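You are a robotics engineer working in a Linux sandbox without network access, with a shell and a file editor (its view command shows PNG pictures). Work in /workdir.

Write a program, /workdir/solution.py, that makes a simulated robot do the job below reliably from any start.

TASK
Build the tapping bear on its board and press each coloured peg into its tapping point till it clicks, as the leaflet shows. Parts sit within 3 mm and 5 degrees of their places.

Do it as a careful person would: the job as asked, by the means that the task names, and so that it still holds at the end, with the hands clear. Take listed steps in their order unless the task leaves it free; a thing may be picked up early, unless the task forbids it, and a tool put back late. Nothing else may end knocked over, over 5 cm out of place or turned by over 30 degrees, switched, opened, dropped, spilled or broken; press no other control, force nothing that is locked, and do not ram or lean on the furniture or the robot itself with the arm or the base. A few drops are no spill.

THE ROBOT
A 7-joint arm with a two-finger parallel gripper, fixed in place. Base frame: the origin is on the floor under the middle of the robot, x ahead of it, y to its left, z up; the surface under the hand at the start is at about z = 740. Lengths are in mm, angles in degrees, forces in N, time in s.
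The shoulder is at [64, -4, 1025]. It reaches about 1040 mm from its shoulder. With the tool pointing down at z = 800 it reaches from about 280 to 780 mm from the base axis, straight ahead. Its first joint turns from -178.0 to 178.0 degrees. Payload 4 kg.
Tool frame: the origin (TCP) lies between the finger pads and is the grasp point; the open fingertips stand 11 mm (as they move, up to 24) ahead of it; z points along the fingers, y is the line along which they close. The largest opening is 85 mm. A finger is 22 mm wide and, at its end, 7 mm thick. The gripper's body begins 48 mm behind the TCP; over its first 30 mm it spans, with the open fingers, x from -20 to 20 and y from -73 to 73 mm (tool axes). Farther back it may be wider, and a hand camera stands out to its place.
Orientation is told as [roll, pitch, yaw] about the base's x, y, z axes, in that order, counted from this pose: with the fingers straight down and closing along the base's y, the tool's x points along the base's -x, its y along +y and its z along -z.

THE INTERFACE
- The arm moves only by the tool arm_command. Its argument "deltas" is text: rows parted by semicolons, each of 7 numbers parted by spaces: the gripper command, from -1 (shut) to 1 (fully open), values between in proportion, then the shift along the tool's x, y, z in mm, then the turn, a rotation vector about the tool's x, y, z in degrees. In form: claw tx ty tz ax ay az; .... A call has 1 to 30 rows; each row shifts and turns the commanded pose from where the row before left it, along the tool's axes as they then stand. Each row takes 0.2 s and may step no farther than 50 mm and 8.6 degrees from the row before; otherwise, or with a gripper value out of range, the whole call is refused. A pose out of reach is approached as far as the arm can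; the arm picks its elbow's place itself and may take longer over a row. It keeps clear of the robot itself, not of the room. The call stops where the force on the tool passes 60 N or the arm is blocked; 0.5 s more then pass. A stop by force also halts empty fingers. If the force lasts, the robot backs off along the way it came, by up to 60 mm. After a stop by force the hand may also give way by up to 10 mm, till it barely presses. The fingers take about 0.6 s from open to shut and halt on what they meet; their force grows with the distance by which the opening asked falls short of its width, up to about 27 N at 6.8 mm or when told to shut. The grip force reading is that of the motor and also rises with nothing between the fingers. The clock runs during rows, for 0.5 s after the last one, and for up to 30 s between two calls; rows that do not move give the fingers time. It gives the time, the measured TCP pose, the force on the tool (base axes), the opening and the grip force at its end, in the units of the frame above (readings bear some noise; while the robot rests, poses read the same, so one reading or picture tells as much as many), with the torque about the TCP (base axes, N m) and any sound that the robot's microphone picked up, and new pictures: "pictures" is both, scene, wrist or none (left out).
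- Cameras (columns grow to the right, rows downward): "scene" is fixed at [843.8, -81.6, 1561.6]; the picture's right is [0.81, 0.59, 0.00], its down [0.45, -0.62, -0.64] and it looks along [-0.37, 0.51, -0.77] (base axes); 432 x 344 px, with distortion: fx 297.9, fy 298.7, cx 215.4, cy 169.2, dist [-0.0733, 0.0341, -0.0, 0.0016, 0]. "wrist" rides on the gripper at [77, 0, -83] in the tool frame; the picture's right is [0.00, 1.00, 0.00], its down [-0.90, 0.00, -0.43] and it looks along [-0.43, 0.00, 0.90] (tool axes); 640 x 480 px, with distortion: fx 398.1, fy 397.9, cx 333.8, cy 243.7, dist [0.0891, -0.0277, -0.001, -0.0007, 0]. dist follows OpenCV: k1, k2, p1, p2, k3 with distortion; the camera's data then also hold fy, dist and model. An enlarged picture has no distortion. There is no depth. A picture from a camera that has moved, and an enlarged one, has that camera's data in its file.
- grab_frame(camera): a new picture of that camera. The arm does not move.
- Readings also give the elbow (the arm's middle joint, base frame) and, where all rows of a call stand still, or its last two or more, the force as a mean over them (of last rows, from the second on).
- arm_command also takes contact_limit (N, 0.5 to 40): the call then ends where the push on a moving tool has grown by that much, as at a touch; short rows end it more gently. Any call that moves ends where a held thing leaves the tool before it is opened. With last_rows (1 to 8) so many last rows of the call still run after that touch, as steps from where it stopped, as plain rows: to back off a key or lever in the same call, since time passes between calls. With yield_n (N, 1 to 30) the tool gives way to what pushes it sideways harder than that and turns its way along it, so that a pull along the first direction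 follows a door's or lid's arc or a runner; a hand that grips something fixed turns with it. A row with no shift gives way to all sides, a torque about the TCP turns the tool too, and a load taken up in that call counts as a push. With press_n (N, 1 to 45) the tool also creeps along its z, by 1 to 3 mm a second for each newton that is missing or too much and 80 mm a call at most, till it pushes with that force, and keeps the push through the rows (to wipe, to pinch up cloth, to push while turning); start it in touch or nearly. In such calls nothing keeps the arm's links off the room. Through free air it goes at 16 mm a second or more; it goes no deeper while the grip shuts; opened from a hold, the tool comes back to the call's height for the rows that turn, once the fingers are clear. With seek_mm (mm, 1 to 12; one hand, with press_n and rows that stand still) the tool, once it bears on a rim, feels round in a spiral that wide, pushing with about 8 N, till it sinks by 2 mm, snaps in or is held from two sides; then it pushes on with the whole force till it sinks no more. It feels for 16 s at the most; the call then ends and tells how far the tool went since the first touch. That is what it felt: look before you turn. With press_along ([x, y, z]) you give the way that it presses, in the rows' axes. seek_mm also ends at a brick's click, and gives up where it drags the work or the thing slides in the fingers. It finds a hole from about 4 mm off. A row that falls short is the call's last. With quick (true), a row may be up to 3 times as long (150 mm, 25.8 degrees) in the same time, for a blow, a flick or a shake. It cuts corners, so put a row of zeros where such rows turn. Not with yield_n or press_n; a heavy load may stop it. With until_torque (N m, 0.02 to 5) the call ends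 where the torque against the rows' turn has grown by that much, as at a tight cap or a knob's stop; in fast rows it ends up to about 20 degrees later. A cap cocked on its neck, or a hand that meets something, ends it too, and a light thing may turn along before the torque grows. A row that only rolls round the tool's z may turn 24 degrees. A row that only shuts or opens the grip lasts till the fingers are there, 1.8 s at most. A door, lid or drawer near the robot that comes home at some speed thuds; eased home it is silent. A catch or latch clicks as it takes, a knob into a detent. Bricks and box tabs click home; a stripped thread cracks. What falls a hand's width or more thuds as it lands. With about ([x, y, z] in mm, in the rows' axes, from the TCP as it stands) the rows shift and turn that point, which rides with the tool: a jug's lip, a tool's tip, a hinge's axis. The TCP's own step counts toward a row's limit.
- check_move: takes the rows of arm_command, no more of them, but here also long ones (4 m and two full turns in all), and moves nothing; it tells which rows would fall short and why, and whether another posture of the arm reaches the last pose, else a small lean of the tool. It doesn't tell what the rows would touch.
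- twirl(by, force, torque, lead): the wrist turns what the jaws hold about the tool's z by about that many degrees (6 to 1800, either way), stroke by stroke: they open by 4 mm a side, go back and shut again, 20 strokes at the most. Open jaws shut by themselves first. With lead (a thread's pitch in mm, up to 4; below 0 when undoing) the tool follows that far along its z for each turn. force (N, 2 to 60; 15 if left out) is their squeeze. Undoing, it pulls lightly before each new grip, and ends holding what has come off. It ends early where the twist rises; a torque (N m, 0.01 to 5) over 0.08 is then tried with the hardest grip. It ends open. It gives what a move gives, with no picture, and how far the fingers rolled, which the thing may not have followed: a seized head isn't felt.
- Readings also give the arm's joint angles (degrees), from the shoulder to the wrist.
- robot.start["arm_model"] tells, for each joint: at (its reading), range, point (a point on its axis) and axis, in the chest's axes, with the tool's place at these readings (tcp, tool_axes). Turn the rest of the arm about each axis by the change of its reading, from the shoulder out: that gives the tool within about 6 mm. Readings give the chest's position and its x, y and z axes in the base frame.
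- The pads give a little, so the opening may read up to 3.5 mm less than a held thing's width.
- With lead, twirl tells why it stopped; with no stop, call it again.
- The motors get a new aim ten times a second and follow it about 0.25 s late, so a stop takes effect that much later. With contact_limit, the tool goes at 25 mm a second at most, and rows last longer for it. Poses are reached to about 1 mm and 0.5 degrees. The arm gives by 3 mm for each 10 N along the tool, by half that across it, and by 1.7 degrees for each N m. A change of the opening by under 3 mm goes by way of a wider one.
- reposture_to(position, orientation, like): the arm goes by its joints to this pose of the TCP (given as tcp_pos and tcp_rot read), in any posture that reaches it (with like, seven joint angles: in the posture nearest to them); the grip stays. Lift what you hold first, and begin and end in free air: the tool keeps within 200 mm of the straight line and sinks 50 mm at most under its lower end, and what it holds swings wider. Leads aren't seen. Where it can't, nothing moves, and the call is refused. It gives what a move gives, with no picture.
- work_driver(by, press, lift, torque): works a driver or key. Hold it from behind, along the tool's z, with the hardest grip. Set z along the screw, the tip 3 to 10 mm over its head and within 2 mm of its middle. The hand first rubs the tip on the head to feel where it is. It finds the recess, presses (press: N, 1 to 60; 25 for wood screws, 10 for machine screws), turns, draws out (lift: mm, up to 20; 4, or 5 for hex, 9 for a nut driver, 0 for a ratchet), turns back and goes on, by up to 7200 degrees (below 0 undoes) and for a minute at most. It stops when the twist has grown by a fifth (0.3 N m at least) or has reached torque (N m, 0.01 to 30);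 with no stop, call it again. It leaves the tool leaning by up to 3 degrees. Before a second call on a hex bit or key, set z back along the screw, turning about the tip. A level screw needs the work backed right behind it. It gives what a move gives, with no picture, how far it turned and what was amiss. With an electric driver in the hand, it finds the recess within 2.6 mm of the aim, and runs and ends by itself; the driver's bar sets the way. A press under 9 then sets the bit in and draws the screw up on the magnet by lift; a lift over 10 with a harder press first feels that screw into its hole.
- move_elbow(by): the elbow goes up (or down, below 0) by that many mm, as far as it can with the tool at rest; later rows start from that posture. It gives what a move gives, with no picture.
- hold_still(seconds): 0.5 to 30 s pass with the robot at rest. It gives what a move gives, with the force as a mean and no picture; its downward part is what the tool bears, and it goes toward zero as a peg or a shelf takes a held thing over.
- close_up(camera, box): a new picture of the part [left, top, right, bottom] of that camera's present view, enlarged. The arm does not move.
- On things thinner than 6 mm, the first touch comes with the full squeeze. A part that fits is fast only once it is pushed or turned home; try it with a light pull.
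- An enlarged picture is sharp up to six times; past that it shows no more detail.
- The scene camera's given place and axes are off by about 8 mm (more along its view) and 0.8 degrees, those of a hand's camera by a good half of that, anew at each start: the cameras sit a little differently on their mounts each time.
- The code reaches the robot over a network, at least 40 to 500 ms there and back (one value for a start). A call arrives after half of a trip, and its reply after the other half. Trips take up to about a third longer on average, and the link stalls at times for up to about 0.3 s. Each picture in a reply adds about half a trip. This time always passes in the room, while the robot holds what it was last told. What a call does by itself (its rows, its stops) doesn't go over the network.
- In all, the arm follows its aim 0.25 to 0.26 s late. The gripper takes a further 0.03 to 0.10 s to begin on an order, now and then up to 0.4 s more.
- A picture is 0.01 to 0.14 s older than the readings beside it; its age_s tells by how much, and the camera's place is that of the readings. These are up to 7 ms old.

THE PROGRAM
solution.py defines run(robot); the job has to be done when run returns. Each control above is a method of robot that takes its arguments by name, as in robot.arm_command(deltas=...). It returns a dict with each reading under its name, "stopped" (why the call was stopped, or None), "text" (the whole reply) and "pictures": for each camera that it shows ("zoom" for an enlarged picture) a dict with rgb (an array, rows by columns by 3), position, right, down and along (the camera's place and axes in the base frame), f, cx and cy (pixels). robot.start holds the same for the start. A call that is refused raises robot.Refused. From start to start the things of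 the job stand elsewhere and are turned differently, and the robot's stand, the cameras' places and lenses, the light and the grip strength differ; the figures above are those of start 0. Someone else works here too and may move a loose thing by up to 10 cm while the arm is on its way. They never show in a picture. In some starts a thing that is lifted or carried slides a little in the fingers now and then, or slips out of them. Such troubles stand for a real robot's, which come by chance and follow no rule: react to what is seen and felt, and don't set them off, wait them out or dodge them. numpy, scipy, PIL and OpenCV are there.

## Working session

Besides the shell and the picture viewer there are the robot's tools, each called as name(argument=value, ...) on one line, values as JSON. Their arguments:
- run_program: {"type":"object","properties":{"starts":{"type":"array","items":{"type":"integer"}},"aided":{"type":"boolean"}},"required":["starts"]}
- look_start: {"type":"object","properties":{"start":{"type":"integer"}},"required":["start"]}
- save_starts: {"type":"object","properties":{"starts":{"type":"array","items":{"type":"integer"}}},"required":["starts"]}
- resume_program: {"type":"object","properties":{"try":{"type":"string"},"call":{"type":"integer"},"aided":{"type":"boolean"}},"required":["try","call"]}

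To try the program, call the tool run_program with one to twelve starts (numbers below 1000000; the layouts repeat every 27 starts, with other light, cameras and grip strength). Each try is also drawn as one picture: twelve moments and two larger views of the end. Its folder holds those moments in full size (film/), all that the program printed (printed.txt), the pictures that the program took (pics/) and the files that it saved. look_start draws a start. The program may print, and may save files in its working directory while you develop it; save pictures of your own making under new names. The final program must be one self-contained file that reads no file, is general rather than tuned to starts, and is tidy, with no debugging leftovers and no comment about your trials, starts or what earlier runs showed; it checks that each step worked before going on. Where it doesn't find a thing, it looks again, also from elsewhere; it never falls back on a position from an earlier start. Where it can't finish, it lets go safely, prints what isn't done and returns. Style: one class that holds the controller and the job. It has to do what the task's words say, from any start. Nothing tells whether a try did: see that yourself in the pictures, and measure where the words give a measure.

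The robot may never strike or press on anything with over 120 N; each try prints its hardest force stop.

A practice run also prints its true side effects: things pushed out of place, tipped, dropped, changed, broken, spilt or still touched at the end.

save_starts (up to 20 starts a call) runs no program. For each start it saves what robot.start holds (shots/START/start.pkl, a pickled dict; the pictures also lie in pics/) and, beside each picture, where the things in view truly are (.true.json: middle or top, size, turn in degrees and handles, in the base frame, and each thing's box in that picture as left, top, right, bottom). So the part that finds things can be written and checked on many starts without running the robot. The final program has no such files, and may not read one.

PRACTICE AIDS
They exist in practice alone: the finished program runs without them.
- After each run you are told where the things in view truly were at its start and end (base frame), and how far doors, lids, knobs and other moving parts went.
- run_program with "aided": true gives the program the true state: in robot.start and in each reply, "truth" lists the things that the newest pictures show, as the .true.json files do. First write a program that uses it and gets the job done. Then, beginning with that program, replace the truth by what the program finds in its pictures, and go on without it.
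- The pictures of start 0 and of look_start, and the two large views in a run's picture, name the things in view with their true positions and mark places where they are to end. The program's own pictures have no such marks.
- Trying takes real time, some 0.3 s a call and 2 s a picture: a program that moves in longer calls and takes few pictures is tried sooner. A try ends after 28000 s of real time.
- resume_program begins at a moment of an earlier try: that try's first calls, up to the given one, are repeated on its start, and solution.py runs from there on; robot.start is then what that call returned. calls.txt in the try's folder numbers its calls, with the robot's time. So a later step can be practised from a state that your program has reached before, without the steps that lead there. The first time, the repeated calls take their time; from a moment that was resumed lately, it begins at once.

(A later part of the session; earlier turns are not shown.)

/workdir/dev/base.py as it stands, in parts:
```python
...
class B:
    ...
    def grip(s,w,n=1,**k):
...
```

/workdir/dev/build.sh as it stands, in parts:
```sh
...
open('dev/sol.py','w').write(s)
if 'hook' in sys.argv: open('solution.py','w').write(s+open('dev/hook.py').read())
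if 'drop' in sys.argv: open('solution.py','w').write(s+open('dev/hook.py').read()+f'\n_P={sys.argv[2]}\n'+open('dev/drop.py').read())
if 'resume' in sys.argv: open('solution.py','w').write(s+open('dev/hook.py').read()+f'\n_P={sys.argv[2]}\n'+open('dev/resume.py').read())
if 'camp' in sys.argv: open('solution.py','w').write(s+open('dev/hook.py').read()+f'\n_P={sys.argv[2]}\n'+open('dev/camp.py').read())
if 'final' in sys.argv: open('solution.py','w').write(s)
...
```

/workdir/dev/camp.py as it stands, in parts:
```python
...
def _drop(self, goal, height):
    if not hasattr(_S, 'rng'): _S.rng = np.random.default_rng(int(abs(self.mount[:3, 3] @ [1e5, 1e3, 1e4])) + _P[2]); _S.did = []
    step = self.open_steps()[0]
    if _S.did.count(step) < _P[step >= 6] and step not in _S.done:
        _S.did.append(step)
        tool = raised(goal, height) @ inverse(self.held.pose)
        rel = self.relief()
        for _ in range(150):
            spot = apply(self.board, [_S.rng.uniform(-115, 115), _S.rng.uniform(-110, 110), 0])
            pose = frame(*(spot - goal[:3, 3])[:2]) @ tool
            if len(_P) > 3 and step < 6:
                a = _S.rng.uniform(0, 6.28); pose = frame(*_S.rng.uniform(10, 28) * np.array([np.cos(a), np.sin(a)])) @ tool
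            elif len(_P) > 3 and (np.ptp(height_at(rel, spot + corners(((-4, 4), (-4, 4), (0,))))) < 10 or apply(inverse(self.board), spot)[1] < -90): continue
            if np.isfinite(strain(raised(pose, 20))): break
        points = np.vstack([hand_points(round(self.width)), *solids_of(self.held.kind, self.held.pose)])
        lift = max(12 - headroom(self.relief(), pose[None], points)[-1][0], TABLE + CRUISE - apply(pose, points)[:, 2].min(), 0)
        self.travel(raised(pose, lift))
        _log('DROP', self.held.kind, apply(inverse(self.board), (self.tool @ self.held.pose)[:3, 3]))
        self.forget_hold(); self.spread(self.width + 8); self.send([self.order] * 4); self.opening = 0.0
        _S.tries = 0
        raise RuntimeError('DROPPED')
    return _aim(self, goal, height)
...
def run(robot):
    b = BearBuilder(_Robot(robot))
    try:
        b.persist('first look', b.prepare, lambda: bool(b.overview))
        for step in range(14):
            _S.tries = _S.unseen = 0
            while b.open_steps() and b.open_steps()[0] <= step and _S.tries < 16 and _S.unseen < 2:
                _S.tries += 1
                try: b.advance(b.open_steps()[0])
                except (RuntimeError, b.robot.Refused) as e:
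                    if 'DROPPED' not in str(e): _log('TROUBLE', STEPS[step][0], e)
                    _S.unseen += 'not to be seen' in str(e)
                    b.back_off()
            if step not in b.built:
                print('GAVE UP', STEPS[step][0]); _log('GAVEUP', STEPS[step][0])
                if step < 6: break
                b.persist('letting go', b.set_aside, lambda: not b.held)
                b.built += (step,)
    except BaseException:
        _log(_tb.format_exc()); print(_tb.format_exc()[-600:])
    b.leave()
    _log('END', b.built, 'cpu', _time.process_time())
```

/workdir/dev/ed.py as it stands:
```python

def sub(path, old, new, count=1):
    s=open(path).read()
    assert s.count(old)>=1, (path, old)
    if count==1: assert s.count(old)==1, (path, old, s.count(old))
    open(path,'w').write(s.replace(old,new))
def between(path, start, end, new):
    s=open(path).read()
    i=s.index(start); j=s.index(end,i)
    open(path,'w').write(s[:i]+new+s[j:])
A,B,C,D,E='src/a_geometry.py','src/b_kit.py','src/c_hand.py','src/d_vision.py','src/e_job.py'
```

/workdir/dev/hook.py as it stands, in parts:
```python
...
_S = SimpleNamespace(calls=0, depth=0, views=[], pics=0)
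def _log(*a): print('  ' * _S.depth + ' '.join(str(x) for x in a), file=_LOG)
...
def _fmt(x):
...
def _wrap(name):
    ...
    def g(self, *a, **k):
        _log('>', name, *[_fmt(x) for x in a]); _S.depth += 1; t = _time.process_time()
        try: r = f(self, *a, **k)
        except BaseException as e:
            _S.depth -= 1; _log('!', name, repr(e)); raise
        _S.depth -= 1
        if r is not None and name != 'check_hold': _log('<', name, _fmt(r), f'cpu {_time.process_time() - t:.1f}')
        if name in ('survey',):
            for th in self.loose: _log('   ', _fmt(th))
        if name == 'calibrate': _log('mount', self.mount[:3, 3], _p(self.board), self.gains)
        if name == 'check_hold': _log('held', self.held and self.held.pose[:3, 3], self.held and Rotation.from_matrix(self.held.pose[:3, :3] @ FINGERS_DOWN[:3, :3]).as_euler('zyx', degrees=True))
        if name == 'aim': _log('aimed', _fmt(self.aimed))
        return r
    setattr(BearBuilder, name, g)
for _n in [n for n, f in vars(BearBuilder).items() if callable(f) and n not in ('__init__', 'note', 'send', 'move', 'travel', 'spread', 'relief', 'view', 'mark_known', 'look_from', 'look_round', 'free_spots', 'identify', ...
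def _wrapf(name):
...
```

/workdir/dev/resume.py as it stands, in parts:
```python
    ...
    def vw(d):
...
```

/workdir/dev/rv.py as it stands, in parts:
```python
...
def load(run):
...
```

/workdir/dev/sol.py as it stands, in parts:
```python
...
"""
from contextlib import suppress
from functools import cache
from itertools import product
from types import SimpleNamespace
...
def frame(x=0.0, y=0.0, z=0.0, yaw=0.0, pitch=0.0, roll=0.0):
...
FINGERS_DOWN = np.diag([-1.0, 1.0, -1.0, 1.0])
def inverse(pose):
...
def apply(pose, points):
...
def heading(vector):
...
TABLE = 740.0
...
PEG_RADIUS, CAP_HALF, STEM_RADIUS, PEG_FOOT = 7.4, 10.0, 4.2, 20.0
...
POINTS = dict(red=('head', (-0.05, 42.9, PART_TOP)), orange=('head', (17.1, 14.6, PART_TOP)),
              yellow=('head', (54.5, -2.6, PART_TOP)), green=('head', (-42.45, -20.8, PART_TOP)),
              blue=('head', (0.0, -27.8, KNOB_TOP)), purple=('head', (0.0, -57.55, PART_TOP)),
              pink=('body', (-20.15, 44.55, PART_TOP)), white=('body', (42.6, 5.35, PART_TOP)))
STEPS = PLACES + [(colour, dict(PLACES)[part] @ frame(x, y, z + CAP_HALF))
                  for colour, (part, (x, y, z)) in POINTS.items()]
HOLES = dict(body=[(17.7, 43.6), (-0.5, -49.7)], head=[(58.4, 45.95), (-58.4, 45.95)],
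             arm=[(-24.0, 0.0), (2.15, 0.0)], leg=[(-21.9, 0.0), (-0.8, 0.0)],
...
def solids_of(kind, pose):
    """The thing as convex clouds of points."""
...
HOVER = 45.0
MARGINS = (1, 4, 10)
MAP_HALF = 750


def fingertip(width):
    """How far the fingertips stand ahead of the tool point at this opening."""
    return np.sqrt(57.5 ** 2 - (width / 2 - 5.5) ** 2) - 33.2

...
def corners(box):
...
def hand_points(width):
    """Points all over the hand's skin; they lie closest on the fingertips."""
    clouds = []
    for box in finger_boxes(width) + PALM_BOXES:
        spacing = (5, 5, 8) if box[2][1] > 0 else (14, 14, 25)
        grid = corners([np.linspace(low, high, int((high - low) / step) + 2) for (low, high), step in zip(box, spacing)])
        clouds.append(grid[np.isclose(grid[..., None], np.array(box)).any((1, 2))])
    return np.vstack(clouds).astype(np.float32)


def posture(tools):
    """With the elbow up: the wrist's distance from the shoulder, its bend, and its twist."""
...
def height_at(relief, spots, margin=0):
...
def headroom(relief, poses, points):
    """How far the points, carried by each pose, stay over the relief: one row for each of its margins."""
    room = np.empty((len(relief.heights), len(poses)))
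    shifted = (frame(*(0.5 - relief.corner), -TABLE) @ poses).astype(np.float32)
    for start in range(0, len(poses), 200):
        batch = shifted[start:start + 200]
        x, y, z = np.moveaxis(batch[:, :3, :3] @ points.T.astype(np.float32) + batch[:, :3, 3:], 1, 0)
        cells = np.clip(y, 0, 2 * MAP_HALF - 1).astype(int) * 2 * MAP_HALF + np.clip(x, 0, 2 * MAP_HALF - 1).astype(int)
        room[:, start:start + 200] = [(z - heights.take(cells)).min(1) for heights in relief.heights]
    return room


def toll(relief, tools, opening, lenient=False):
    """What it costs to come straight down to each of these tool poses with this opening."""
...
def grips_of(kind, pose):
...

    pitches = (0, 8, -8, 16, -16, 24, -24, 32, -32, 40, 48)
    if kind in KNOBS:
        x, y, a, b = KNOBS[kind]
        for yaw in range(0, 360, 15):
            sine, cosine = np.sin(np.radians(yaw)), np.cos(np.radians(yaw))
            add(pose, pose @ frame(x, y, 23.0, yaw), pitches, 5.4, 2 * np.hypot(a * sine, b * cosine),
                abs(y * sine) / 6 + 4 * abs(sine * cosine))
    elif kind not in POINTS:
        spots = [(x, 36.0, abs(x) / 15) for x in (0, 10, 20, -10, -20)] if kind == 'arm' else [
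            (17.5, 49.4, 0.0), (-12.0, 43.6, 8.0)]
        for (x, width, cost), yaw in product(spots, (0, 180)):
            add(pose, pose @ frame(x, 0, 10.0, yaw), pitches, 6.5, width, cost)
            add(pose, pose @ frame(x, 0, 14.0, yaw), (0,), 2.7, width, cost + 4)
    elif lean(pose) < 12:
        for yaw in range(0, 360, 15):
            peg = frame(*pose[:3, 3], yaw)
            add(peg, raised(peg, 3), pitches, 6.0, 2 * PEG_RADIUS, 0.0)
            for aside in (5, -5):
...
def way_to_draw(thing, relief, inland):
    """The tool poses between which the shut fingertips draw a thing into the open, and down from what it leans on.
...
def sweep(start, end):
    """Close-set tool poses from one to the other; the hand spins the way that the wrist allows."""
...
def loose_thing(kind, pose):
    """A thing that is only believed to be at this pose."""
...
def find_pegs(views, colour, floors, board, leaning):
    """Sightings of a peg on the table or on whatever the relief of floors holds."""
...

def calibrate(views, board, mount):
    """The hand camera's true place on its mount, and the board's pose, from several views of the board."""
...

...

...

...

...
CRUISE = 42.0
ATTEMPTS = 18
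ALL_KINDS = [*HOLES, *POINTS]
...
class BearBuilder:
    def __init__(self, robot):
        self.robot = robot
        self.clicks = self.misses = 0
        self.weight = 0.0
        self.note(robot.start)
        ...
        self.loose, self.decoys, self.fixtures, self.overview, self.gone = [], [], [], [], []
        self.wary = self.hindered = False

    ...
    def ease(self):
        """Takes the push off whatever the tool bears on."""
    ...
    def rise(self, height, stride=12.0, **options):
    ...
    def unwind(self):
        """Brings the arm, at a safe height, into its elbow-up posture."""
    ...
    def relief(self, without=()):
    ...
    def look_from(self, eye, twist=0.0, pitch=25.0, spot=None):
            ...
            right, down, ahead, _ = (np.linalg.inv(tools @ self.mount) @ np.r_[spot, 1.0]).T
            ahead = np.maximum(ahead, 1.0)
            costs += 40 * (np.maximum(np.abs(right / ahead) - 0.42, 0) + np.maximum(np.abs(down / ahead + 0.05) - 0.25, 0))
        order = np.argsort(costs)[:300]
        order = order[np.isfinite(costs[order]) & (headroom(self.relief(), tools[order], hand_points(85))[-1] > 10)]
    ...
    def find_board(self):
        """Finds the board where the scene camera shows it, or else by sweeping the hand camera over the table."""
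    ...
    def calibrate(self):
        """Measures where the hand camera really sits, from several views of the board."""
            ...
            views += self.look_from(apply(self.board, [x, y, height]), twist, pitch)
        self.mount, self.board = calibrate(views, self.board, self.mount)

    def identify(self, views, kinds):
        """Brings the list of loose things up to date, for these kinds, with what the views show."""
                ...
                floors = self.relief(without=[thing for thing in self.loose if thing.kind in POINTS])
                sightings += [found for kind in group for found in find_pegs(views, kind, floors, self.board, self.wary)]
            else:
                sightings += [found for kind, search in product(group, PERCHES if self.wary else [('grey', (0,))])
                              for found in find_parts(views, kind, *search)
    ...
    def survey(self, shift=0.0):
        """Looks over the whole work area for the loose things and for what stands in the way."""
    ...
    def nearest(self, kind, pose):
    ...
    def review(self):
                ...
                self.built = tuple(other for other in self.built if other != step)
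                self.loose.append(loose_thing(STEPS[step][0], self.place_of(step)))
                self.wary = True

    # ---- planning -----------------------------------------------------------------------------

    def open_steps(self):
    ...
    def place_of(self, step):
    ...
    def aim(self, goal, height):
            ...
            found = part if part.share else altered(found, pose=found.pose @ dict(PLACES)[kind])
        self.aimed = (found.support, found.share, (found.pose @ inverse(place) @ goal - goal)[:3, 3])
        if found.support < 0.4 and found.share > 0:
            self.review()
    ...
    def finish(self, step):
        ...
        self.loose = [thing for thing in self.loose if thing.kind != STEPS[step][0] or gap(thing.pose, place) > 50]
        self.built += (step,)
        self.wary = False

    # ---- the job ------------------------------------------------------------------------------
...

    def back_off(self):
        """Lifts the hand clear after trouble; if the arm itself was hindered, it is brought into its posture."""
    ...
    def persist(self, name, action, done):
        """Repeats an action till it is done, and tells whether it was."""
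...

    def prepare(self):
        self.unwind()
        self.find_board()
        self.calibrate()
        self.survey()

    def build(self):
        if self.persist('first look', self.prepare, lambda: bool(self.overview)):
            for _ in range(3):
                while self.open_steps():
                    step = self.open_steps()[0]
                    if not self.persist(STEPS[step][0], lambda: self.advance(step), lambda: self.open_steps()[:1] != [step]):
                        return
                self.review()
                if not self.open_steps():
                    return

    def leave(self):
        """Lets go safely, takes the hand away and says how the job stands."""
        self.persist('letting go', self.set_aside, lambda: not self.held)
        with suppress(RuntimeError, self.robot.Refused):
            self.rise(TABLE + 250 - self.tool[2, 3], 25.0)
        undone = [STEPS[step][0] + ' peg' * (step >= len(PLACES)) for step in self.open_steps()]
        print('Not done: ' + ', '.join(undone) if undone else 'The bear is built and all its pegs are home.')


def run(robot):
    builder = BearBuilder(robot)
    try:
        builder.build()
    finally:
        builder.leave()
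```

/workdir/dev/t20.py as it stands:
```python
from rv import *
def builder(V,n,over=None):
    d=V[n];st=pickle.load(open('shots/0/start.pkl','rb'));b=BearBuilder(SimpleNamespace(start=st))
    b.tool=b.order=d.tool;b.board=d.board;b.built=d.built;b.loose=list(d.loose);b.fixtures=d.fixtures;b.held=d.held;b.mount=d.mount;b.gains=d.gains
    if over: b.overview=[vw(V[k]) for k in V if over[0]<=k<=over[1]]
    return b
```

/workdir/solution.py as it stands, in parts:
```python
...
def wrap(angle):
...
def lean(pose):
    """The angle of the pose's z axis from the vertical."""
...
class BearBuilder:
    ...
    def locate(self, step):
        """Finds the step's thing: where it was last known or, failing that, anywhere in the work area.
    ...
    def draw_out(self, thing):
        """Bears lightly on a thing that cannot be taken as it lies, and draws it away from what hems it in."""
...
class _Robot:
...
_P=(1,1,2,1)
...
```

```bash
cd /workdir && cp -r src src_v4 && python - <<'P'
exec(open('dev/ed.py').read())
between(C,"def way_to_draw(","def sweep(",'''def way_to_draw(thing, relief, inland):
    """The tool poses between which the shut fingertips draw a thing into the open, and down from what it leans on.

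    A lying peg rolls sideways; lengthwise it has to be pushed, with the fingertips slanting over its rear edge.
    On the table a thing goes no farther round than sideways from the inland heading, for the edge may be near.
    """
    skin = np.vstack(solids_of(thing.kind, thing.pose))
    top, axis = skin[skin[:, 2] > skin[:, 2].max() - 1].mean(0), thing.pose[:3, 2]

    def crowding(yaw):
        way = frame(yaw=yaw)[:3, 0]
        spots = skin + np.arange(3, 19, 3)[:, None, None] * way
        return (sum(weight * (height_at(relief, spots, margin) > skin[:, 2] + 1).mean()
                    for margin, weight in enumerate((120, 40, 20, 20))) - 60 * (way @ axis) * abs(axis[2]))

    options = []
    yaws = inland + (np.arange(0, 360, 15) if skin[:, 2].min() > TABLE + 5 else np.arange(-90, 91, 15))
    stances = np.array(list(product(range(-27, 19, 9), range(-18, 19, 9), (0, 4, -4), (0, 180))))
    for yaw, behind in product(sorted(yaws, key=crowding)[:6], (3, 5, 9, 13, 18)):
        lengthwise = (frame(yaw=yaw)[:3, 0] @ axis) * (abs(axis[2]) < 0.2)
        middle = frame(*(top - 7 * lengthwise * axis)[:2], skin[:, 2].max() - PEG_RADIUS, yaw)
        starts = np.array([middle @ frame(pitch=pitch, roll=roll)
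                           @ frame(11 - behind, aside, PEG_RADIUS + fingertip(0), spin) @ FINGERS_DOWN
                           for pitch, roll, aside, spin in stances])
        length = max(2 * behind - 2, 26 * lengthwise ** 2)
        stroke = apply(frame(yaw=yaw), [length, 0, 0])
        costs = np.max([toll(relief, frame(*share * stroke) @ starts, 0.0) for share in (0, 0.5, 1)], 0)
        costs += 0.7 * lengthwise ** 2 * (stances[:, 0] + 27)
        start = starts[costs.argmin()]
        options.append((costs.min() + crowding(yaw) - 0.3 * length, start, frame(*stroke) @ start))
    cost, *ends = min(options, key=lambda option: option[0])
    return ends if cost < np.inf else None


''')
P
dev/build.sh hook; cat > dev/t35.py <<'P'
from t20 import *
def show(b,th):
    I=inverse(b.board);print((I@th.pose)[:3,3],(I@th.pose)[:3,2],round(th.merit,2))
    t=time.time();w=way_to_draw(th,b.relief(without=[th]),heading(b.board[:,1]))
    print('  draw',w and [apply(I@p,[0,0,fingertip(0)]) for p in w],w and (I@w[0])[:3,2],round(time.time()-t,1))
for run,ns,kind in [('024_start148',n,'blue') for n in ((473,474),(481,482),(489,490),(497,498),(513,514),(530,531),(546,547))]+[('023_start142',(396,397),'blue'),('023_start142',(404,405),'blue'),('023_start145',(298,299,300,301),'yellow'),('023_start146',(117,118,119,120),'arm'),('022_start134',(303,304),'leg')]:
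    V=load(run);b=builder(V,ns[-1],(10,20));b.wary=True;step=b.open_steps()[0];p=b.nearest(kind,b.place_of(step)).pose
    b.loose=[t for t in b.loose if t is not b.nearest(kind,p)];b.identify([vw(V[n]) for n in ns],[kind]);th=b.nearest(kind,p)
    print(run,ns,kind,end=' ');show(b,th)
P
python dev/t35.py
```

```text
024_start148 (473, 474) blue [-82.88 -54.15  21.4 ] [0.89 0.46 0.  ] 0.8
  draw [array([-81.94, -62.87,  28.8 ]), array([-79.94, -66.33,  28.8 ])] [ 0.  0. -1.] 0.5
024_start148 (481, 482) blue [-80.67 -54.54  21.4 ] [0.98 0.21 0.  ] 0.8
  draw [array([-81.07, -62.09,  28.3 ]), array([-79.  , -69.82,  28.3 ])] [-0.19  0.11 -0.98] 0.7
024_start148 (489, 490) blue [-79.38 -64.64  21.4 ] [1.  0.1 0. ] 0.82
  draw [array([-76.7 , -63.27,  32.1 ]), array([-95.41, -74.07,  32.1 ])] [-0.47 -0.09 -0.88] 0.6
024_start148 (497, 498) blue [-76.99 -64.68  21.4 ] [1.  0.1 0. ] 0.81
  draw [array([-71.58, -64.97,  30.72]), array([-90.27, -75.75,  30.72])] [-0.39 -0.23 -0.89] 0.5
024_start148 (513, 514) blue [-75.87 -53.01  21.4 ] [0.99 0.11 0.  ] 0.8
  draw [array([-69.24, -58.85,  28.08]), array([-69.24, -66.85,  28.08])] [-0.16  0.   -0.99] 0.4
024_start148 (530, 531) blue [-73.26 -71.21  21.4 ] [ 1.   -0.06  0.  ] 0.82
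  draw [array([-69.28, -67.69,  31.63]), array([-95.18, -67.69,  31.63])] [-0.45  0.   -0.89] 0.5
024_start148 (546, 547) blue [-71.75 -74.55  21.4 ] [ 0.99 -0.16  0.  ] 0.83
  draw [array([-68.24, -70.63,  30.99]), array([-93.61, -70.63,  30.99])] [-0.45 -0.16 -0.88] 0.6
023_start142 (396, 397) blue [-47.65   6.24  27.6 ] [-0.63  0.05 -0.78] 0.72
  draw [array([-32.26,   0.02,  45.37]), array([-65.1 ,   8.82,  45.37])] [ 0.  0. -1.] 0.5
023_start142 (404, 405) blue [-56.76   7.28  24.  ] [ 0.  0. -1.] 0.46
  draw [array([-52.7 ,   0.32,  44.  ]), array([-82.14,  17.32,  44.  ])] [ 0.  0. -1.] 0.6
023_start145 (298, 299, 300, 301) yellow [ 64.88 -73.91  25.72] [ 0.14  0.42 -0.89] 0.75
  draw [array([ 63.03, -87.68,  45.18]), array([ 80.03, -58.23,  45.18])] [ 0.  0. -1.] 0.5
023_start146 (117, 118, 119, 120) arm [ 88.14 -11.94  23.22] [0.19 0.44 0.88] 0.88
  draw [array([ 88.45, -28.81,  46.02]), array([105.45,   0.64,  46.02])] [ 0.  0. -1.] 0.6
022_start134 (303, 304) leg [86.21 35.92 23.57] [ 0.29 -0.22  0.93] 0.83
  draw [array([51.96, 34.62, 49.5 ]), array([84.8 , 25.82, 49.5 ])] [ 0.  0. -1.] 0.8
```

```bash
cd /workdir && python - <<'P'
exec(open('dev/ed.py').read())
sub(A,"from contextlib import suppress\nfrom functools import cache\n","from collections import Counter\nfrom contextlib import suppress\nfrom functools import cache, partial\n")
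sub(B,"HOLES = dict(","NAMES = ['body', 'head', 'right arm', 'left arm', 'right leg', 'left leg'] + [f'{colour} peg' for colour in POINTS]\nHOLES = dict(")
sub(C,"""        spots = [(x, 36.0, abs(x) / 15) for x in (0, 10, 20, -10, -20)] if kind == 'arm' else [
            (17.5, 49.4, 0.0), (-12.0, 43.6, 8.0)]
        for (x, width, cost), yaw in product(spots, (0, 180)):""","""        for (x, width, cost), yaw in product(LIMB_GRIPS[kind], (0, 180)):""")
sub(C,"MAP_HALF = 750\n","""MAP_HALF = 750

# Where a limb may be taken along its length, how wide it is there, and the cost of that grip.
LIMB_GRIPS = dict(arm=[(x, 36.0, abs(x) / 15) for x in (0, 10, 20, -10, -20)],
                  leg=[(17.5, 49.4, 0.0), (-12.0, 43.6, 8.0)])
""")
sub(C,"    elif kind not in POINTS:\n        for (x, width","    elif kind in LIMB_GRIPS:\n        for (x, width")
sub(C,"""        grid = corners([np.linspace(low, high, int((high - low) / step) + 2) for (low, high), step in zip(box, spacing)])
""","""        grid = corners([np.linspace(*ends, int(np.ptp(ends) / step) + 2) for ends, step in zip(box, spacing)])
""")
sub(C,"""        cells = np.clip(y, 0, 2 * MAP_HALF - 1).astype(int) * 2 * MAP_HALF + np.clip(x, 0, 2 * MAP_HALF - 1).astype(int)
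""","""        row, column = (np.clip(along, 0, 2 * MAP_HALF - 1).astype(int) for along in (y, x))
        cells = row * 2 * MAP_HALF + column
""")
sub(D,"def calibrate(views, board, mount):","def fit_mount(views, board, mount):")
sub(E,"self.board = calibrate(views,","self.board = fit_mount(views,")
sub(E,"        self.aimed = (found.support, found.share, (found.pose @ inverse(place) @ goal - goal)[:3, 3])\n","")
sub(E,"self.misses","self.fumbles",0)
sub(E,"ATTEMPTS = 18","ATTEMPTS = 30")
sub(E,"        self.robot = robot\n","        self.robot = robot\n        self.troubles = (RuntimeError, ValueError, cv2.error, robot.Refused)\n")
sub(E,"self.wary = self.hindered = False","self.wary = self.hindered = self.reviewed = False")
sub(E,"""            ahead = np.maximum(ahead, 1.0)
            costs += 40 * (np.maximum(np.abs(right / ahead) - 0.42, 0) + np.maximum(np.abs(down / ahead + 0.05) - 0.25, 0))
""","""            right, down = (offset / np.maximum(ahead, 1.0) for offset in (right, down))
            costs += 40 * (np.maximum(np.abs(right) - 0.42, 0) + np.maximum(np.abs(down + 0.05) - 0.25, 0))
""")
sub(E,"""                sightings += [found for kind in group for found in find_pegs(views, kind, floors, self.board, self.wary)]
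""","""                sightings += [found for kind in group
                              for found in find_pegs(views, kind, floors, self.board, self.wary)]
""")
sub(E,"""                self.loose.append(loose_thing(STEPS[step][0], self.place_of(step)))
                self.wary = True
""","""                self.loose.append(loose_thing(STEPS[step][0], self.place_of(step)))
                self.wary = True
        self.reviewed = True
""")
sub(E,"""        self.built += (step,)
        self.wary = False
""","""        self.built += (step,)
        self.wary = self.reviewed = False
""")
s=open(E).read()
s=s[:s.index("    def back_off(self):")]+'''    def prepare(self):
        self.unwind()
        self.find_board()
        self.calibrate()
        self.survey()

    def due(self):
        """The name and the action of what comes next, or None once the finished bear has been looked over."""
        if not self.overview:
            return 'first look', self.prepare
        if self.open_steps():
            step = self.open_steps()[0]
            return NAMES[step], partial(self.advance, step)
        return None if self.reviewed else ('last look', self.review)

    def back_off(self):
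        """Lifts the hand clear after trouble; if the arm itself was hindered, it is brought into its posture."""
        self.wary = True
        with suppress(*self.troubles):
            self.ease()
            self.rise(min(TABLE + 110 - self.tool[2, 3], HOVER))
            if self.hindered:
                self.unwind()

    def attempt(self, name, action):
        try:
            action()
        except self.troubles as trouble:
            print(f'{name}: {trouble}')
            self.back_off()

    def build(self):
        """Works at whatever is due, till all is done or one thing has taken too many attempts."""
        attempts = Counter()
        for name, action in iter(self.due, None):
            attempts[name] += 1
            if attempts[name] > ATTEMPTS:
                break
            self.attempt(name, action)

    def leave(self):
        """Lets go safely, takes the hand away and says how the job stands."""
        for _ in range(ATTEMPTS):
            if self.held:
                self.attempt('letting go', self.set_aside)
        with suppress(*self.troubles):
            self.rise(TABLE + 250 - self.tool[2, 3], 25.0)
        undone = [NAMES[step] for step in self.open_steps()]
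        print('Not done: ' + ', '.join(undone) if undone else 'The bear is built and all its pegs are home.')


def run(robot):
    builder = BearBuilder(robot)
    try:
        builder.build()
    finally:
        builder.leave()
'''
open(E,'w').write(s)
H='dev/hook.py'
sub(H,"        if name == 'aim': _log('aimed', _fmt(self.aimed))\n","")
sub(H,"'persist',","'attempt', 'due',")
K='dev/camp.py'
sub(K,"b.persist('first look', b.prepare, lambda: bool(b.overview))","b.prepare()")
sub(K,"b.persist('letting go', b.set_aside, lambda: not b.held)","b.held and b.attempt('letting go', b.set_aside)")
sub(K,"""            if len(_P) > 3 and step < 6:""","""            if _P[3:] == ('groove',):
                spot = apply(self.board, [_S.rng.choice([-1, 1]) * _S.rng.uniform(64, 80), _S.rng.uniform(-70, -56), 0])
                pose = frame(*(spot - goal[:3, 3])[:2], -10) @ tool
            elif len(_P) > 3 and step < 6:""")
sub(K,"_S.tries < 16","_S.tries < 20")
P
dev/build.sh camp "(0,1,5,'groove')"; awk 'length>120{print FILENAME": "FNR": "length}' dev/sol.py; grep -n "self.overview" src/e_job.py
```

```text
24:        self.loose, self.decoys, self.fixtures, self.overview, self.gone = [], [], [], [], []
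264:        self.overview = [view for x, y in spots for view in self.look_from(apply(self.board, [x, y, 380]))]
265:        self.fixtures = self.fixtures or find_leaflet(self.overview, self.board) + find_boxes(self.overview)
267:        self.identify(self.overview, ALL_KINDS)
306:                    self.identify(self.overview, [kind])
362:        costs = (4.0 + 3.0 * tight + 200 * clutter(self.overview, spots, points[::3], gone)
607:        if not self.overview:
```

run_program(starts=[153,155,157], aided=true)

```text
start 153: the program ran to its end; ended at 1523 s after 530 calls; force stops 0; side effects: none; picture: runs/025_start153/film.png
truly, at the start (base frame, mm): bear board middle [437.0, 360.0, 754.0], turned -46.0 degrees; bear body middle [682.0, 287.0, 754.0], turned -38.0 degrees; bear head middle [360.0, 654.0, 754.0], turned -42.0 degrees; bear arm middle [740.0, 142.0, 748.0], turned -135.0 degrees; bear arm middle [238.0, 567.0, 748.0], turned 108.0 degrees; bear leg middle [198.0, 427.0, 748.0], turned -151.0 degrees; bear leg middle [126.0, 500.0, 748.0], turned -74.0 degrees; red peg middle [676.0, 88.0, 755.0], turned -127.0 degrees; orange peg middle [623.0, 47.0, 755.0], turned 102.0 degrees; yellow peg middle [463.0, 153.0, 755.0], turned 47.0 degrees; green peg middle [573.0, 174.0, 755.0], turned 55.0 degrees; blue peg middle [640.0, -53.0, 755.0], turned 155.0 degrees; purple peg middle [364.0, 169.0, 755.0], turned -169.0 degrees; pink peg middle [450.0, 107.0, 755.0], turned -156.0 degrees; white peg middle [651.0, 171.0, 755.0], turned -103.0 degrees; peg block middle [534.0, 103.0, 748.0], turned -45.0 degrees
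truly, at the end (base frame, mm): bear board middle [436.0, 360.0, 754.0], turned -46.0 degrees; bear body middle [396.0, 320.0, 768.0], turned -46.0 degrees; bear head middle [490.0, 411.0, 768.0], turned -46.0 degrees; bear arm middle [479.0, 273.0, 762.0], turned -71.0 degrees; bear arm middle [351.0, 405.0, 762.0], turned 159.0 degrees; bear leg middle [409.0, 222.0, 762.0], turned -81.0 degrees; bear leg middle [298.0, 337.0, 762.0], turned 169.0 degrees; red peg middle [520.0, 441.0, 775.0], turned 106.0 degrees; orange peg middle [512.0, 409.0, 775.0], turned 1.0 degrees; yellow peg middle [525.0, 371.0, 775.0], turned 109.0 degrees; green peg middle [446.0, 427.0, 775.0], turned -89.0 degrees; blue peg middle [470.0, 392.0, 787.0], turned -167.0 degrees; purple peg middle [449.0, 371.0, 775.0], turned -144.0 degrees; pink peg middle [413.0, 365.0, 775.0], turned -113.0 degrees; white peg middle [428.0, 293.0, 775.0], turned 33.0 degrees; peg block middle [534.0, 103.0, 748.0], turned -45.0 degrees
The bear is built and all its pegs are home.

start 155: the program ran to its end; ended at 1282 s after 467 calls; force stops 0; side effects: none; picture: runs/025_start155/film.png
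truly, at the start (base frame, mm): bear board middle [494.0, 476.0, 754.0], turned -46.0 degrees; bear body middle [744.0, 358.0, 754.0], turned -120.0 degrees; bear head middle [359.0, 713.0, 754.0], turned -56.0 degrees; bear arm middle [631.0, 278.0, 748.0], turned -41.0 degrees; bear arm middle [267.0, 619.0, 748.0], turned 137.0 degrees; bear leg middle [232.0, 530.0, 748.0], turned -139.0 degrees; bear leg middle [173.0, 602.0, 748.0], turned -122.0 degrees; red peg middle [675.0, 211.0, 755.0], turned -69.0 degrees; orange peg middle [453.0, 254.0, 755.0], turned -56.0 degrees; yellow peg middle [509.0, 187.0, 755.0], turned -127.0 degrees; green peg middle [722.0, 147.0, 755.0], turned -95.0 degrees; blue peg middle [601.0, 347.0, 755.0], turned -135.0 degrees; purple peg middle [722.0, 215.0, 755.0], turned -146.0 degrees; pink peg middle [759.0, 230.0, 755.0], turned -89.0 degrees; white peg middle [537.0, 302.0, 747.0], turned -140.0 degrees; peg block middle [579.0, 208.0, 748.0], turned -48.0 degrees
truly, at the end (base frame, mm): bear board middle [494.0, 476.0, 754.0], turned -46.0 degrees; bear body middle [454.0, 436.0, 768.0], turned -46.0 degrees; bear head middle [547.0, 528.0, 768.0], turned -46.0 degrees; bear arm middle [537.0, 389.0, 762.0], turned -71.0 degrees; bear arm middle [409.0, 521.0, 762.0], turned 159.0 degrees; bear leg middle [467.0, 338.0, 762.0], turned -80.0 degrees; bear leg middle [356.0, 453.0, 762.0], turned 169.0 degrees; red peg middle [578.0, 558.0, 775.0], turned -79.0 degrees; orange peg middle [570.0, 526.0, 775.0], turned -106.0 degrees; yellow peg middle [583.0, 488.0, 775.0], turned -44.0 degrees; green peg middle [503.0, 543.0, 775.0], turned 66.0 degrees; blue peg middle [528.0, 508.0, 787.0], turned -146.0 degrees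; purple peg middle [506.0, 488.0, 775.0], turned -115.0 degrees; pink peg middle [471.0, 481.0, 775.0], turned 154.0 degrees; white peg middle [487.0, 409.0, 775.0], turned 120.0 degrees; peg block middle [579.0, 208.0, 748.0], turned -48.0 degrees
The bear is built and all its pegs are home.

start 157: the program ran to its end; ended at 858 s after 377 calls; force stops 0; side effects: none; picture: runs/025_start157/film.png
truly, at the start (base frame, mm): bear board middle [445.0, 361.0, 754.0], turned -45.0 degrees; bear body middle [677.0, 269.0, 754.0], turned 34.0 degrees; bear head middle [329.0, 599.0, 754.0], turned -51.0 degrees; bear arm middle [738.0, 147.0, 748.0], turned -113.0 degrees; bear arm middle [212.0, 541.0, 748.0], turned 137.0 degrees; bear leg middle [182.0, 409.0, 748.0], turned 105.0 degrees; bear leg middle [116.0, 496.0, 748.0], turned 155.0 degrees; red peg middle [330.0, 207.0, 755.0], turned 175.0 degrees; orange peg middle [502.0, 36.0, 755.0], turned 65.0 degrees; yellow peg middle [591.0, 203.0, 755.0], turned 110.0 degrees; green peg middle [424.0, 127.0, 755.0], turned -116.0 degrees; blue peg middle [637.0, 13.0, 755.0], turned -29.0 degrees; purple peg middle [672.0, 115.0, 755.0], turned -21.0 degrees; pink peg middle [469.0, 80.0, 755.0], turned -48.0 degrees; white peg middle [688.0, 38.0, 755.0], turned -11.0 degrees; peg block middle [534.0, 103.0, 748.0], turned -45.0 degrees
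truly, at the end (base frame, mm): bear board middle [445.0, 361.0, 754.0], turned -45.0 degrees; bear body middle [405.0, 320.0, 768.0], turned -45.0 degrees; bear head middle [498.0, 413.0, 768.0], turned -45.0 degrees; bear arm middle [490.0, 275.0, 762.0], turned -70.0 degrees; bear arm middle [359.0, 404.0, 762.0], turned 160.0 degrees; bear leg middle [420.0, 222.0, 762.0], turned -80.0 degrees; bear leg middle [308.0, 336.0, 762.0], turned 170.0 degrees; red peg middle [528.0, 443.0, 775.0], turned -132.0 degrees; orange peg middle [520.0, 411.0, 775.0], turned 90.0 degrees; yellow peg middle [534.0, 373.0, 775.0], turned 103.0 degrees; green peg middle [454.0, 428.0, 775.0], turned -76.0 degrees; blue peg middle [478.0, 394.0, 787.0], turned 22.0 degrees; purple peg middle [457.0, 373.0, 775.0], turned 7.0 degrees; pink peg middle [422.0, 365.0, 775.0], turned -33.0 degrees; white peg middle [438.0, 294.0, 775.0], turned -80.0 degrees; peg block middle [534.0, 103.0, 748.0], turned -45.0 degrees
The bear is built and all its pegs are home.
```

```bash
cd /workdir; for s in 153 155 157; do echo == $s; grep -h "DROP \|TROUBLE\|> draw_out\|> finish\|> put_down" runs/025_start$s/log.txt | sed -e 's/^ *//' | awk '{ if ($2=="draw_out") printf "draw "; else if ($2=="finish") printf "FIN%s\n",$3; else if ($2=="put_down") printf "put "; else if ($1=="DROP") printf "DROP-%s ",$2; else {$1="";$2=""; printf "[%s] ",$0} }' | tail -9; done
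```

```text
== 153
FIN5
DROP-red put put FIN6
DROP-orange put put FIN7
DROP-yellow FIN8
DROP-green draw put put FIN9
DROP-blue FIN10
DROP-purple FIN11
DROP-pink FIN12
DROP-white [  it slipped out of the fingers] [  it slipped out of the fingers] put FIN13
== 155
FIN5
DROP-red FIN6
DROP-orange FIN7
DROP-yellow FIN8
DROP-green FIN9
DROP-blue FIN10
DROP-purple FIN11
DROP-pink draw draw put put [  it slipped out of the fingers] FIN12
put put DROP-white FIN13
== 157
FIN5
DROP-red FIN6
DROP-orange FIN7
DROP-yellow FIN8
DROP-green FIN9
DROP-blue FIN10
DROP-purple FIN11
DROP-pink FIN12
DROP-white FIN13
```

```bash
cd /workdir && python dev/lg.py 025_start155 "> draw_out" 1 32 0 170; echo; python dev/lg.py 025_start155 "TROUBLE" 16 6 0 170
```

```text
< locate {pink [402.8 471.7 761.4 y-123.4 l90.0] share=1.00 support=0.89 merit=0.81}
> draw_out {pink [402.8 471.7 761.4 y-123.4 l90.0] share=1.00 support=0.89 merit=0.81}
# 330 arm 16  [400.2 472.9 813.7] [-0.1 -18.0 -30.6] F [-0.11 -0.21 -0.16] w 0.0
# 331 arm 6 {c3.0} [399.6 472.4 798.2] [-0.1 -18.0 -30.6] F [0.26 0.26 0.03] w 0.0
> press [399.9 472.9 793.5 y149.5 l162.0] 1.00
# 332 arm 3  [399.2 473.4 796.5] [-0.1 -18.0 -30.6] F [-0.33 0.01 0.15] w 0.0
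# 333 arm 3  [399.3 473.5 792.8] [-0.1 -18.0 -30.6] F [-0.11 0.14 -0.13] w 0.0
# 334 arm 3  [399.3 473.9 792.3] [0.0 -18.0 -30.7] F [0.05 -0.21 2.58] w 0.0
< press -1.16
# 335 arm 15 {'press_n': 3.0} [370.4 489.7 786.0] [-0.2 -18.0 -30.6] F [-0.5 -0.3 2.0] w 0.0
# 336 arm 7  [370.7 489.4 832.2] [-0.1 -18.0 -30.6] F [0.33 -0.22 0.41] w 0.0
> advance 12
> locate 12
> inspect {pink [402.8 471.7 761.4 y-123.4 l90.0] share=1.00 support=0.89 merit=0.81}
# 337 arm 16  [328.6 475.3 838.6] [0.0 15.3 -119.3] F [0.14 0.16 -0.2] w 85.2
# 338 arm 6  [416.5 383.6 840.9] [0.0 15.3 -132.5] F [-0.01 -0.23 0.02] w 85.2
< inspect {pink [389.9 479.9 761.4 y-124.5 l90.0] share=1.00 support=0.93 merit=0.83}
< locate {pink [389.9 479.9 761.4 y-124.5 l90.0] share=1.00 support=0.93 merit=0.83}
> draw_out {pink [389.9 479.9 761.4 y-124.5 l90.0] share=1.00 support=0.93 merit=0.83}
# 339 arm 17  [393.5 481.8 812.0] [0.0 -9.1 -30.4] F [-0.01 0.22 0.08] w 0.0
# 340 arm 5 {c3.0} [394.1 483.1 798.8] [0.1 -9.1 -30.4] F [0.16 -0.06 -0.19] w 0.0
> press [393.5 482.1 793.5 y149.5 l171.0] 1.00
# 341 arm 3  [393.4 482.5 796.1] [0.1 -9.1 -30.4] F [-0.07 -0.14 0.01] w 0.0
# 342 arm 3  [393.5 482.6 793.2] [0.1 -9.1 -30.4] F [0.01 0.15 0.37] w 0.0
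# 343 arm 3  [393.3 482.9 793.0] [0.1 -9.1 -30.4] F [-1.5 -2.1 6.29] w 0.0
< press -0.54
# 344 arm 15 {'press_n': 3.0} [364.1 499.5 790.4] [0.1 -9.2 -30.4] F [-0.2 -0.7 4.5] w 0.0
# 345 arm 7  [365.1 498.6 833.6] [0.1 -9.1 -30.4] F [-0.23 -0.18 0.27] w 0.0
> advance 12
> locate 12
> inspect {pink [389.9 479.9 761.4 y-124.5 l90.0] share=1.00 support=0.93 merit=0.83}
# 346 arm 15  [315.8 484.0 839.4] [0.1 15.1 -118.0] F [-0.11 0.36 -0.06] w 85.3
# 347 arm 6  [403.4 391.8 839.0] [-0.3 14.8 -131.5] F [0.01 -0.28 -0.15] w 85.3
< inspect {pink [376.2 488.6 761.4 y-124.2 l90.0] share=1.00 support=0.93 merit=0.83}

= refind {pink [260.5 542.4 760.0 y0.0 l0.0] share=1.00 support=0.95}
# 379 arm 10 {c4.0} [259.8 544.7 790.1] [-0.1 0.0 -104.9] F [0.26 -0.01 -0.19] w 23.9
# 380 arm 4 {c4.0} [260.7 544.4 781.7] [-0.1 0.0 -104.9] F [-0.11 0.16 -0.09] w 23.9
# 381 arm 2  [260.8 544.7 781.5] [-0.1 0.1 -104.9] F [-0.19 0.3 0.94] w 14.9
# 382 arm 5  [261.1 545.3 806.0] [-0.1 0.0 -104.9] F [-0.04 0.08 -0.06] w 14.9
held [-1.95  0.   21.7 ] [ 0.1  0.  -0.1]
< plan {grip={pink tool=[261.0 542.6 781.3 y75.0 l180.0] [-1.9 0.0 21.7 y-179.9 l179.9] width=14.80 lean=0.00 cost=0.04 opening=23.80} goal=[471.5 482.2 780.0 y-120.5 l0.
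> insert_peg 12 [471.5 482.2 780.0 y-120.5 l0.0]
> fit_in [471.5 482.2 780.0 y-120.5 l0.0] 10.00 fn
> aim [471.5 482.2 780.0 y-120.5 l0.0] 27.00
# 383 arm 16  [389.6 504.4 824.8] [0.0 -0.3 -114.5] F [0.0 -0.1 -0.2] w 0.1 ['stopped in row 11: the held thing left the tool; the commanded pose is now the measured one'
! carry RuntimeError('it slipped out of the fingers')
! aim RuntimeError('it slipped out of the fingers')
! fit_in RuntimeError('it slipped out of the fingers')
! insert_peg RuntimeError('it slipped out of the fingers')
! advance RuntimeError('it slipped out of the fingers')
TROUBLE pink it slipped out of the fingers
> back_off
# 384 arm 4  [386.8 505.8 850.8] [-0.1 -0.2 -114.4] F [-0.2 -1.0 -0.8] w 0.1
> advance 12
> locate 12
> inspect {pink [388.7 502.5 803.1 y-114.6 l0.3] merit=0.00}
# 385 arm 6  [334.1 500.7 841.1] [-0.2 15.0 -96.9] F [0.03 0.11 -0.05] w 85.2
```

```bash
cd /workdir && python dev/lg.py 025_start153 "DROP white" 0 70 0 190 | grep -v "> locate\|< locate\|> advance\|back_off"
```

```text
DROP white [-77.93 -69.82  61.7 ]
# 463 arm 2  [332.5 367.5 822.8] [0.0 -0.4 164.0] F [-0.16 0.17 0.01] w 22.3
# 464 arm 4  [332.5 367.5 822.7] [0.0 -0.4 164.0] F [-0.23 -0.05 -0.06] w 22.3
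! fit_in RuntimeError('DROPPED')
! insert_peg RuntimeError('DROPPED')
! advance RuntimeError('DROPPED')
# 465 arm 4  [331.2 369.0 850.1] [0.0 -0.4 164.0] F [-0.4 0.2 -0.5] w 0.1
> inspect {white [332.4 367.4 801.7 y164.0 l0.2] merit=0.00}
# 466 arm 16  [273.9 348.5 850.1] [0.2 4.9 -98.2] F [-0.37 -0.13 -0.35] w 85.2
# 467 arm 14  [320.2 313.2 844.1] [0.1 10.3 -175.4] F [0.53 -0.22 0.37] w 85.2
# 468 arm 5  [306.9 359.0 835.7] [-0.1 20.2 170.2] F [-0.04 0.23 0.06] w 85.2
# 469 arm 12  [281.1 333.9 845.6] [-0.1 10.2 -123.6] F [0.13 0.04 0.01] w 85.2
< inspect {white [333.0 367.7 774.0 y0.0 l0.0] share=1.00 support=0.99 merit=0.87}
< plan {grip={white tool=[333.0 367.7 795.3 y60.0 l180.0] [0.0 0.0 21.3 y-180.0 l180.0] width=14.80 lean=0.00 cost=0.04 opening=23.80} goal=[429.6 293.5 780.0 y164.1 l0.0] final=True cost=1.
> pick {white [333.0 367.7 774.0 y0.0 l0.0] share=1.00 support=0.99 merit=0.87} {white tool=[333.0 367.7 795.3 y60.0 l180.0] [0.0 0.0 21.3 y-180.0 l180.0] width=14.80 lean=0.00 cost=0.04 ope
# 470 arm 4  [332.1 367.2 839.2] [0.1 -0.1 -119.9] F [0.26 0.28 0.05] w 23.7
= refind {white [332.6 367.5 774.0 y0.0 l0.0] share=1.00 support=0.80}
# 471 arm 10 {c4.0} [332.7 367.7 803.8] [0.1 -0.1 -119.9] F [-0.17 -0.2 -0.14] w 23.7
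# 472 arm 4 {c4.0} [332.9 367.3 795.5] [0.1 -0.1 -119.9] F [0.04 -0.25 -0.22] w 23.7
# 473 arm 2  [333.0 367.3 795.6] [0.1 -0.1 -119.9] F [0.02 -0.08 0.05] w 14.4
# 474 arm 5  [333.4 367.3 820.2] [0.1 -0.1 -119.9] F [-0.21 -0.06 -0.09] w 14.4
held [ 0.01  0.   21.5 ] [0.1 0.1 0.1]
< plan {grip={white tool=[333.0 367.7 795.3 y60.0 l180.0] [0.0 0.0 21.5 y-179.9 l179.9] width=14.80 lean=0.00 cost=0.04 opening=23.80} goal=[429.6 293.5 780.0 y164.1 l0.0] final=True cost=1.
> insert_peg 13 [429.6 293.5 780.0 y164.1 l0.0]
> fit_in [429.6 293.5 780.0 y164.1 l0.0] 10.00 fn
> aim [429.6 293.5 780.0 y164.1 l0.0] 27.00
# 475 arm 17  [409.8 308.9 836.8] [-0.3 -0.1 -178.5] F [0.3 0.9 0.7] w 0.2 ['stopped in row 12: the held thing left the tool; the commanded pose is now the measured one']  stopped in row 12:
! carry RuntimeError('it slipped out of the fingers')
! aim RuntimeError('it slipped out of the fingers')
! fit_in RuntimeError('it slipped out of the fingers')
! insert_peg RuntimeError('it slipped out of the fingers')
! advance RuntimeError('it slipped out of the fingers')
TROUBLE white it slipped out of the fingers
# 476 arm 3  [409.7 309.3 849.0] [-0.3 -0.1 -178.5] F [0.3 -0.4 1.0] w 0.2
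# 477 arm 16  [347.5 326.6 889.7] [0.1 15.1 -87.2] F [-0.12 0.05 -0.12] w 85.4
# 478 arm 15  [459.0 203.5 889.4] [0.0 15.1 -175.3] F [0.32 -0.16 0.02] w 85.4
= stands_at False
< in_place False
> inspect {white [409.8 309.0 815.3 y-178.6 l0.4] merit=0.00}
# 479 arm 5  [389.1 268.2 850.3] [0.1 5.1 173.2] F [-0.58 0.54 -0.17] w 85.4
# 480 arm 16  [361.3 289.9 851.5] [-0.2 5.0 -90.1] F [-0.27 0.19 0.21] w 85.4
# 481 arm 6  [366.7 270.9 845.9] [-0.1 10.1 -115.6] F [0.18 0.02 -0.05] w 85.4
# 482 arm 6  [379.3 253.5 845.3] [-0.1 9.8 -141.8] F [0.15 -0.33 -0.35] w 85.4
< inspect {white [368.0 341.7 790.0 y0.0 l0.0] share=1.00 support=0.95 merit=0.89}
> inspect {white [368.0 341.7 790.0 y0.0 l0.0] share=1.00 support=0.95 merit=0.89}
# 483 arm 5  [351.2 268.9 849.7] [-0.1 5.0 -160.9] F [-0.16 0.11 0.31] w 85.4
# 484 arm 11  [303.6 324.6 851.1] [0.2 4.9 -103.3] F [-0.17 -0.19 0.14] w 85.4
< inspect {white [368.4 341.4 790.0 y0.0 l0.0] share=1.00 support=0.97 merit=0.84}
< plan {grip={white tool=[368.4 341.4 811.3 y45.0 l180.0] [0.0 0.0 21.3 y-180.0 l180.0] width=14.80 lean=0.00 cost=0.02 opening=23.80} goal=[429.6 293.5 780.0 y164.1 l0.0] final=True cost=1.
> pick {white [368.4 341.4 790.0 y0.0 l0.0] share=1.00 support=0.97 merit=0.84} {white tool=[368.4 341.4 811.3 y45.0 l180.0] [0.0 0.0 21.3 y-180.0 l180.0] width=14.80 lean=0.00 cost=0.02 ope
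# 485 arm 7  [369.7 340.2 855.9] [0.1 -0.1 -135.0] F [0.32 0.25 0.41] w 23.7
= refind {white [367.6 340.9 790.0 y0.0 l0.0] share=1.00 support=0.76}
# 486 arm 10 {c4.0} [367.0 342.0 820.1] [0.1 0.0 -135.0] F [0.18 0.02 -0.29] w 23.7
# 487 arm 4 {c4.0} [366.8 341.2 811.7] [0.1 0.0 -135.0] F [-0.05 -0.09 0.1] w 23.7
# 488 arm 2  [366.8 341.2 811.8] [0.1 0.0 -135.0] F [0.19 -0.02 0.13] w 14.8
# 489 arm 5  [368.0 340.4 835.9] [0.1 0.0 -135.0] F [0.24 0.11 0.12] w 14.8
held [ 0.42  0.   21.7 ] [0.  0.  0.1]
< plan {grip={white tool=[368.4 341.4 811.3 y45.0 l180.0] [0.4 0.0 21.7 y-180.0 l179.9] width=14.80 lean=0.00 cost=0.02 opening=23.80} goal=[429.6 293.5 780.0 y149.1 l0.0] final=True cost=1.
> insert_peg 13 [429.6 293.5 780.0 y149.1 l0.0]
> fit_in [429.6 293.5 780.0 y149.1 l0.0] 10.00 fn
> aim [429.6 293.5 780.0 y149.1 l0.0] 27.00
# 490 arm 15  [430.3 293.7 830.3] [0.1 -0.2 149.1] F [-0.44 0.3 0.29] w 0.0 ['stopped in row 15: the held thing left the tool; the commanded pose is now the measured one']  stopped in row 15
! carry RuntimeError('it slipped out of the fingers')
```

```bash
cd /workdir && dev/build.sh hook && python - <<'P'
s=open('src/c_hand.py').read()
f=s[s.index('def way_to_draw('):s.index('def sweep(')]
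import re
f=re.sub(r"    yaws = inland.*\n","    yaws = [heading(axis) + _S.turn]\n",f)
f=f.replace("(3, 5, 9, 13, 18)","_S.behinds")
open('solution.py','a').write('\n'+f+'''
def run(robot):
    b = BearBuilder(_Robot(robot))
    b.prepare()
    last = None
    for turn, behinds in ((180, (3,)), (0, (3,)), (180, (5,)), (0, (9,)), (150, (5,)), (-30, (5,)), (None, None)):
        th = b.locate(13)
        if last is not None: print('moved', np.round((th.pose - last)[:3, 3] @ np.c_[last[:3, 2], np.cross([0, 0, 1], last[:3, 2])], 1), 'turned', round(wrap(heading(th.pose[:, 2]) - heading(last[:, 2]))), 'lean', round(lean(th.pose)))
        if turn is None: break
        last = th.pose; _S.turn, _S.behinds = turn, behinds
        print(turn, behinds, end=' ')
        b.attempt('draw', lambda: b.draw_out(th))
    b.leave()
''')
P
```

```text
(no output)
```

run_program(starts=[155], aided=true)

```text
start 155: the program ran to its end; ended at 435 s after 74 calls; force stops 0; side effects: none; picture: runs/026_start155/film.png
truly, at the start (base frame, mm): bear board middle [494.0, 476.0, 754.0], turned -46.0 degrees; bear body middle [744.0, 358.0, 754.0], turned -120.0 degrees; bear head middle [359.0, 713.0, 754.0], turned -56.0 degrees; bear arm middle [631.0, 278.0, 748.0], turned -41.0 degrees; bear arm middle [267.0, 619.0, 748.0], turned 137.0 degrees; bear leg middle [232.0, 530.0, 748.0], turned -139.0 degrees; bear leg middle [173.0, 602.0, 748.0], turned -122.0 degrees; red peg middle [675.0, 211.0, 755.0], turned -69.0 degrees; orange peg middle [453.0, 254.0, 755.0], turned -56.0 degrees; yellow peg middle [509.0, 187.0, 755.0], turned -127.0 degrees; green peg middle [722.0, 147.0, 755.0], turned -95.0 degrees; blue peg middle [601.0, 347.0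, 755.0], turned -135.0 degrees; purple peg middle [722.0, 215.0, 755.0], turned -146.0 degrees; pink peg middle [759.0, 230.0, 755.0], turned -89.0 degrees; white peg middle [537.0, 302.0, 747.0], turned -140.0 degrees; peg block middle [579.0, 208.0, 748.0], turned -48.0 degrees
truly, at the end (base frame, mm): bear board middle [494.0, 476.0, 754.0], turned -46.0 degrees; bear body middle [744.0, 358.0, 754.0], turned -120.0 degrees; bear head middle [359.0, 713.0, 754.0], turned -56.0 degrees; bear arm middle [631.0, 278.0, 748.0], turned -41.0 degrees; bear arm middle [267.0, 619.0, 748.0], turned 137.0 degrees; bear leg middle [232.0, 530.0, 748.0], turned -139.0 degrees; red peg middle [675.0, 211.0, 755.0], turned -69.0 degrees; orange peg middle [453.0, 254.0, 755.0], turned -56.0 degrees; yellow peg middle [509.0, 187.0, 755.0], turned -127.0 degrees; green peg middle [722.0, 147.0, 755.0], turned -95.0 degrees; blue peg middle [601.0, 347.0, 755.0], turned -135.0 degrees; purple peg middle [722.0, 215.0, 755.0], turned -146.0 degrees; pink peg middle [759.0, 230.0, 755.0], turned -89.0 degrees; white peg middle [536.0, 303.0, 747.0], turned -136.0 degrees; peg block middle [579.0, 208.0, 748.0], turned -48.0 degrees; blue plug middle [834.0, 200.0, 746.0], turned -45.0 degrees
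180 (3,) draw: there is no way to take it
moved [-0.1  0.1] turned 0 lean 90
0 (3,) moved [ 0.3 -0. ] turned 1 lean 90
180 (5,) draw: there is no way to take it
moved [ 0.3 -0. ] turned 0 lean 90
0 (9,) moved [ 0.4 -0.2] turned 1 lean 90
150 (5,) moved [-8.4  7. ] turned -1 lean 90
-30 (5,) moved [ 8.8 -6.2] turned 3 lean 90
Not done: body, head, right arm, left arm, right leg, left leg, red peg, orange peg, yellow peg, green peg, blue peg, purple peg, pink peg, white peg
```

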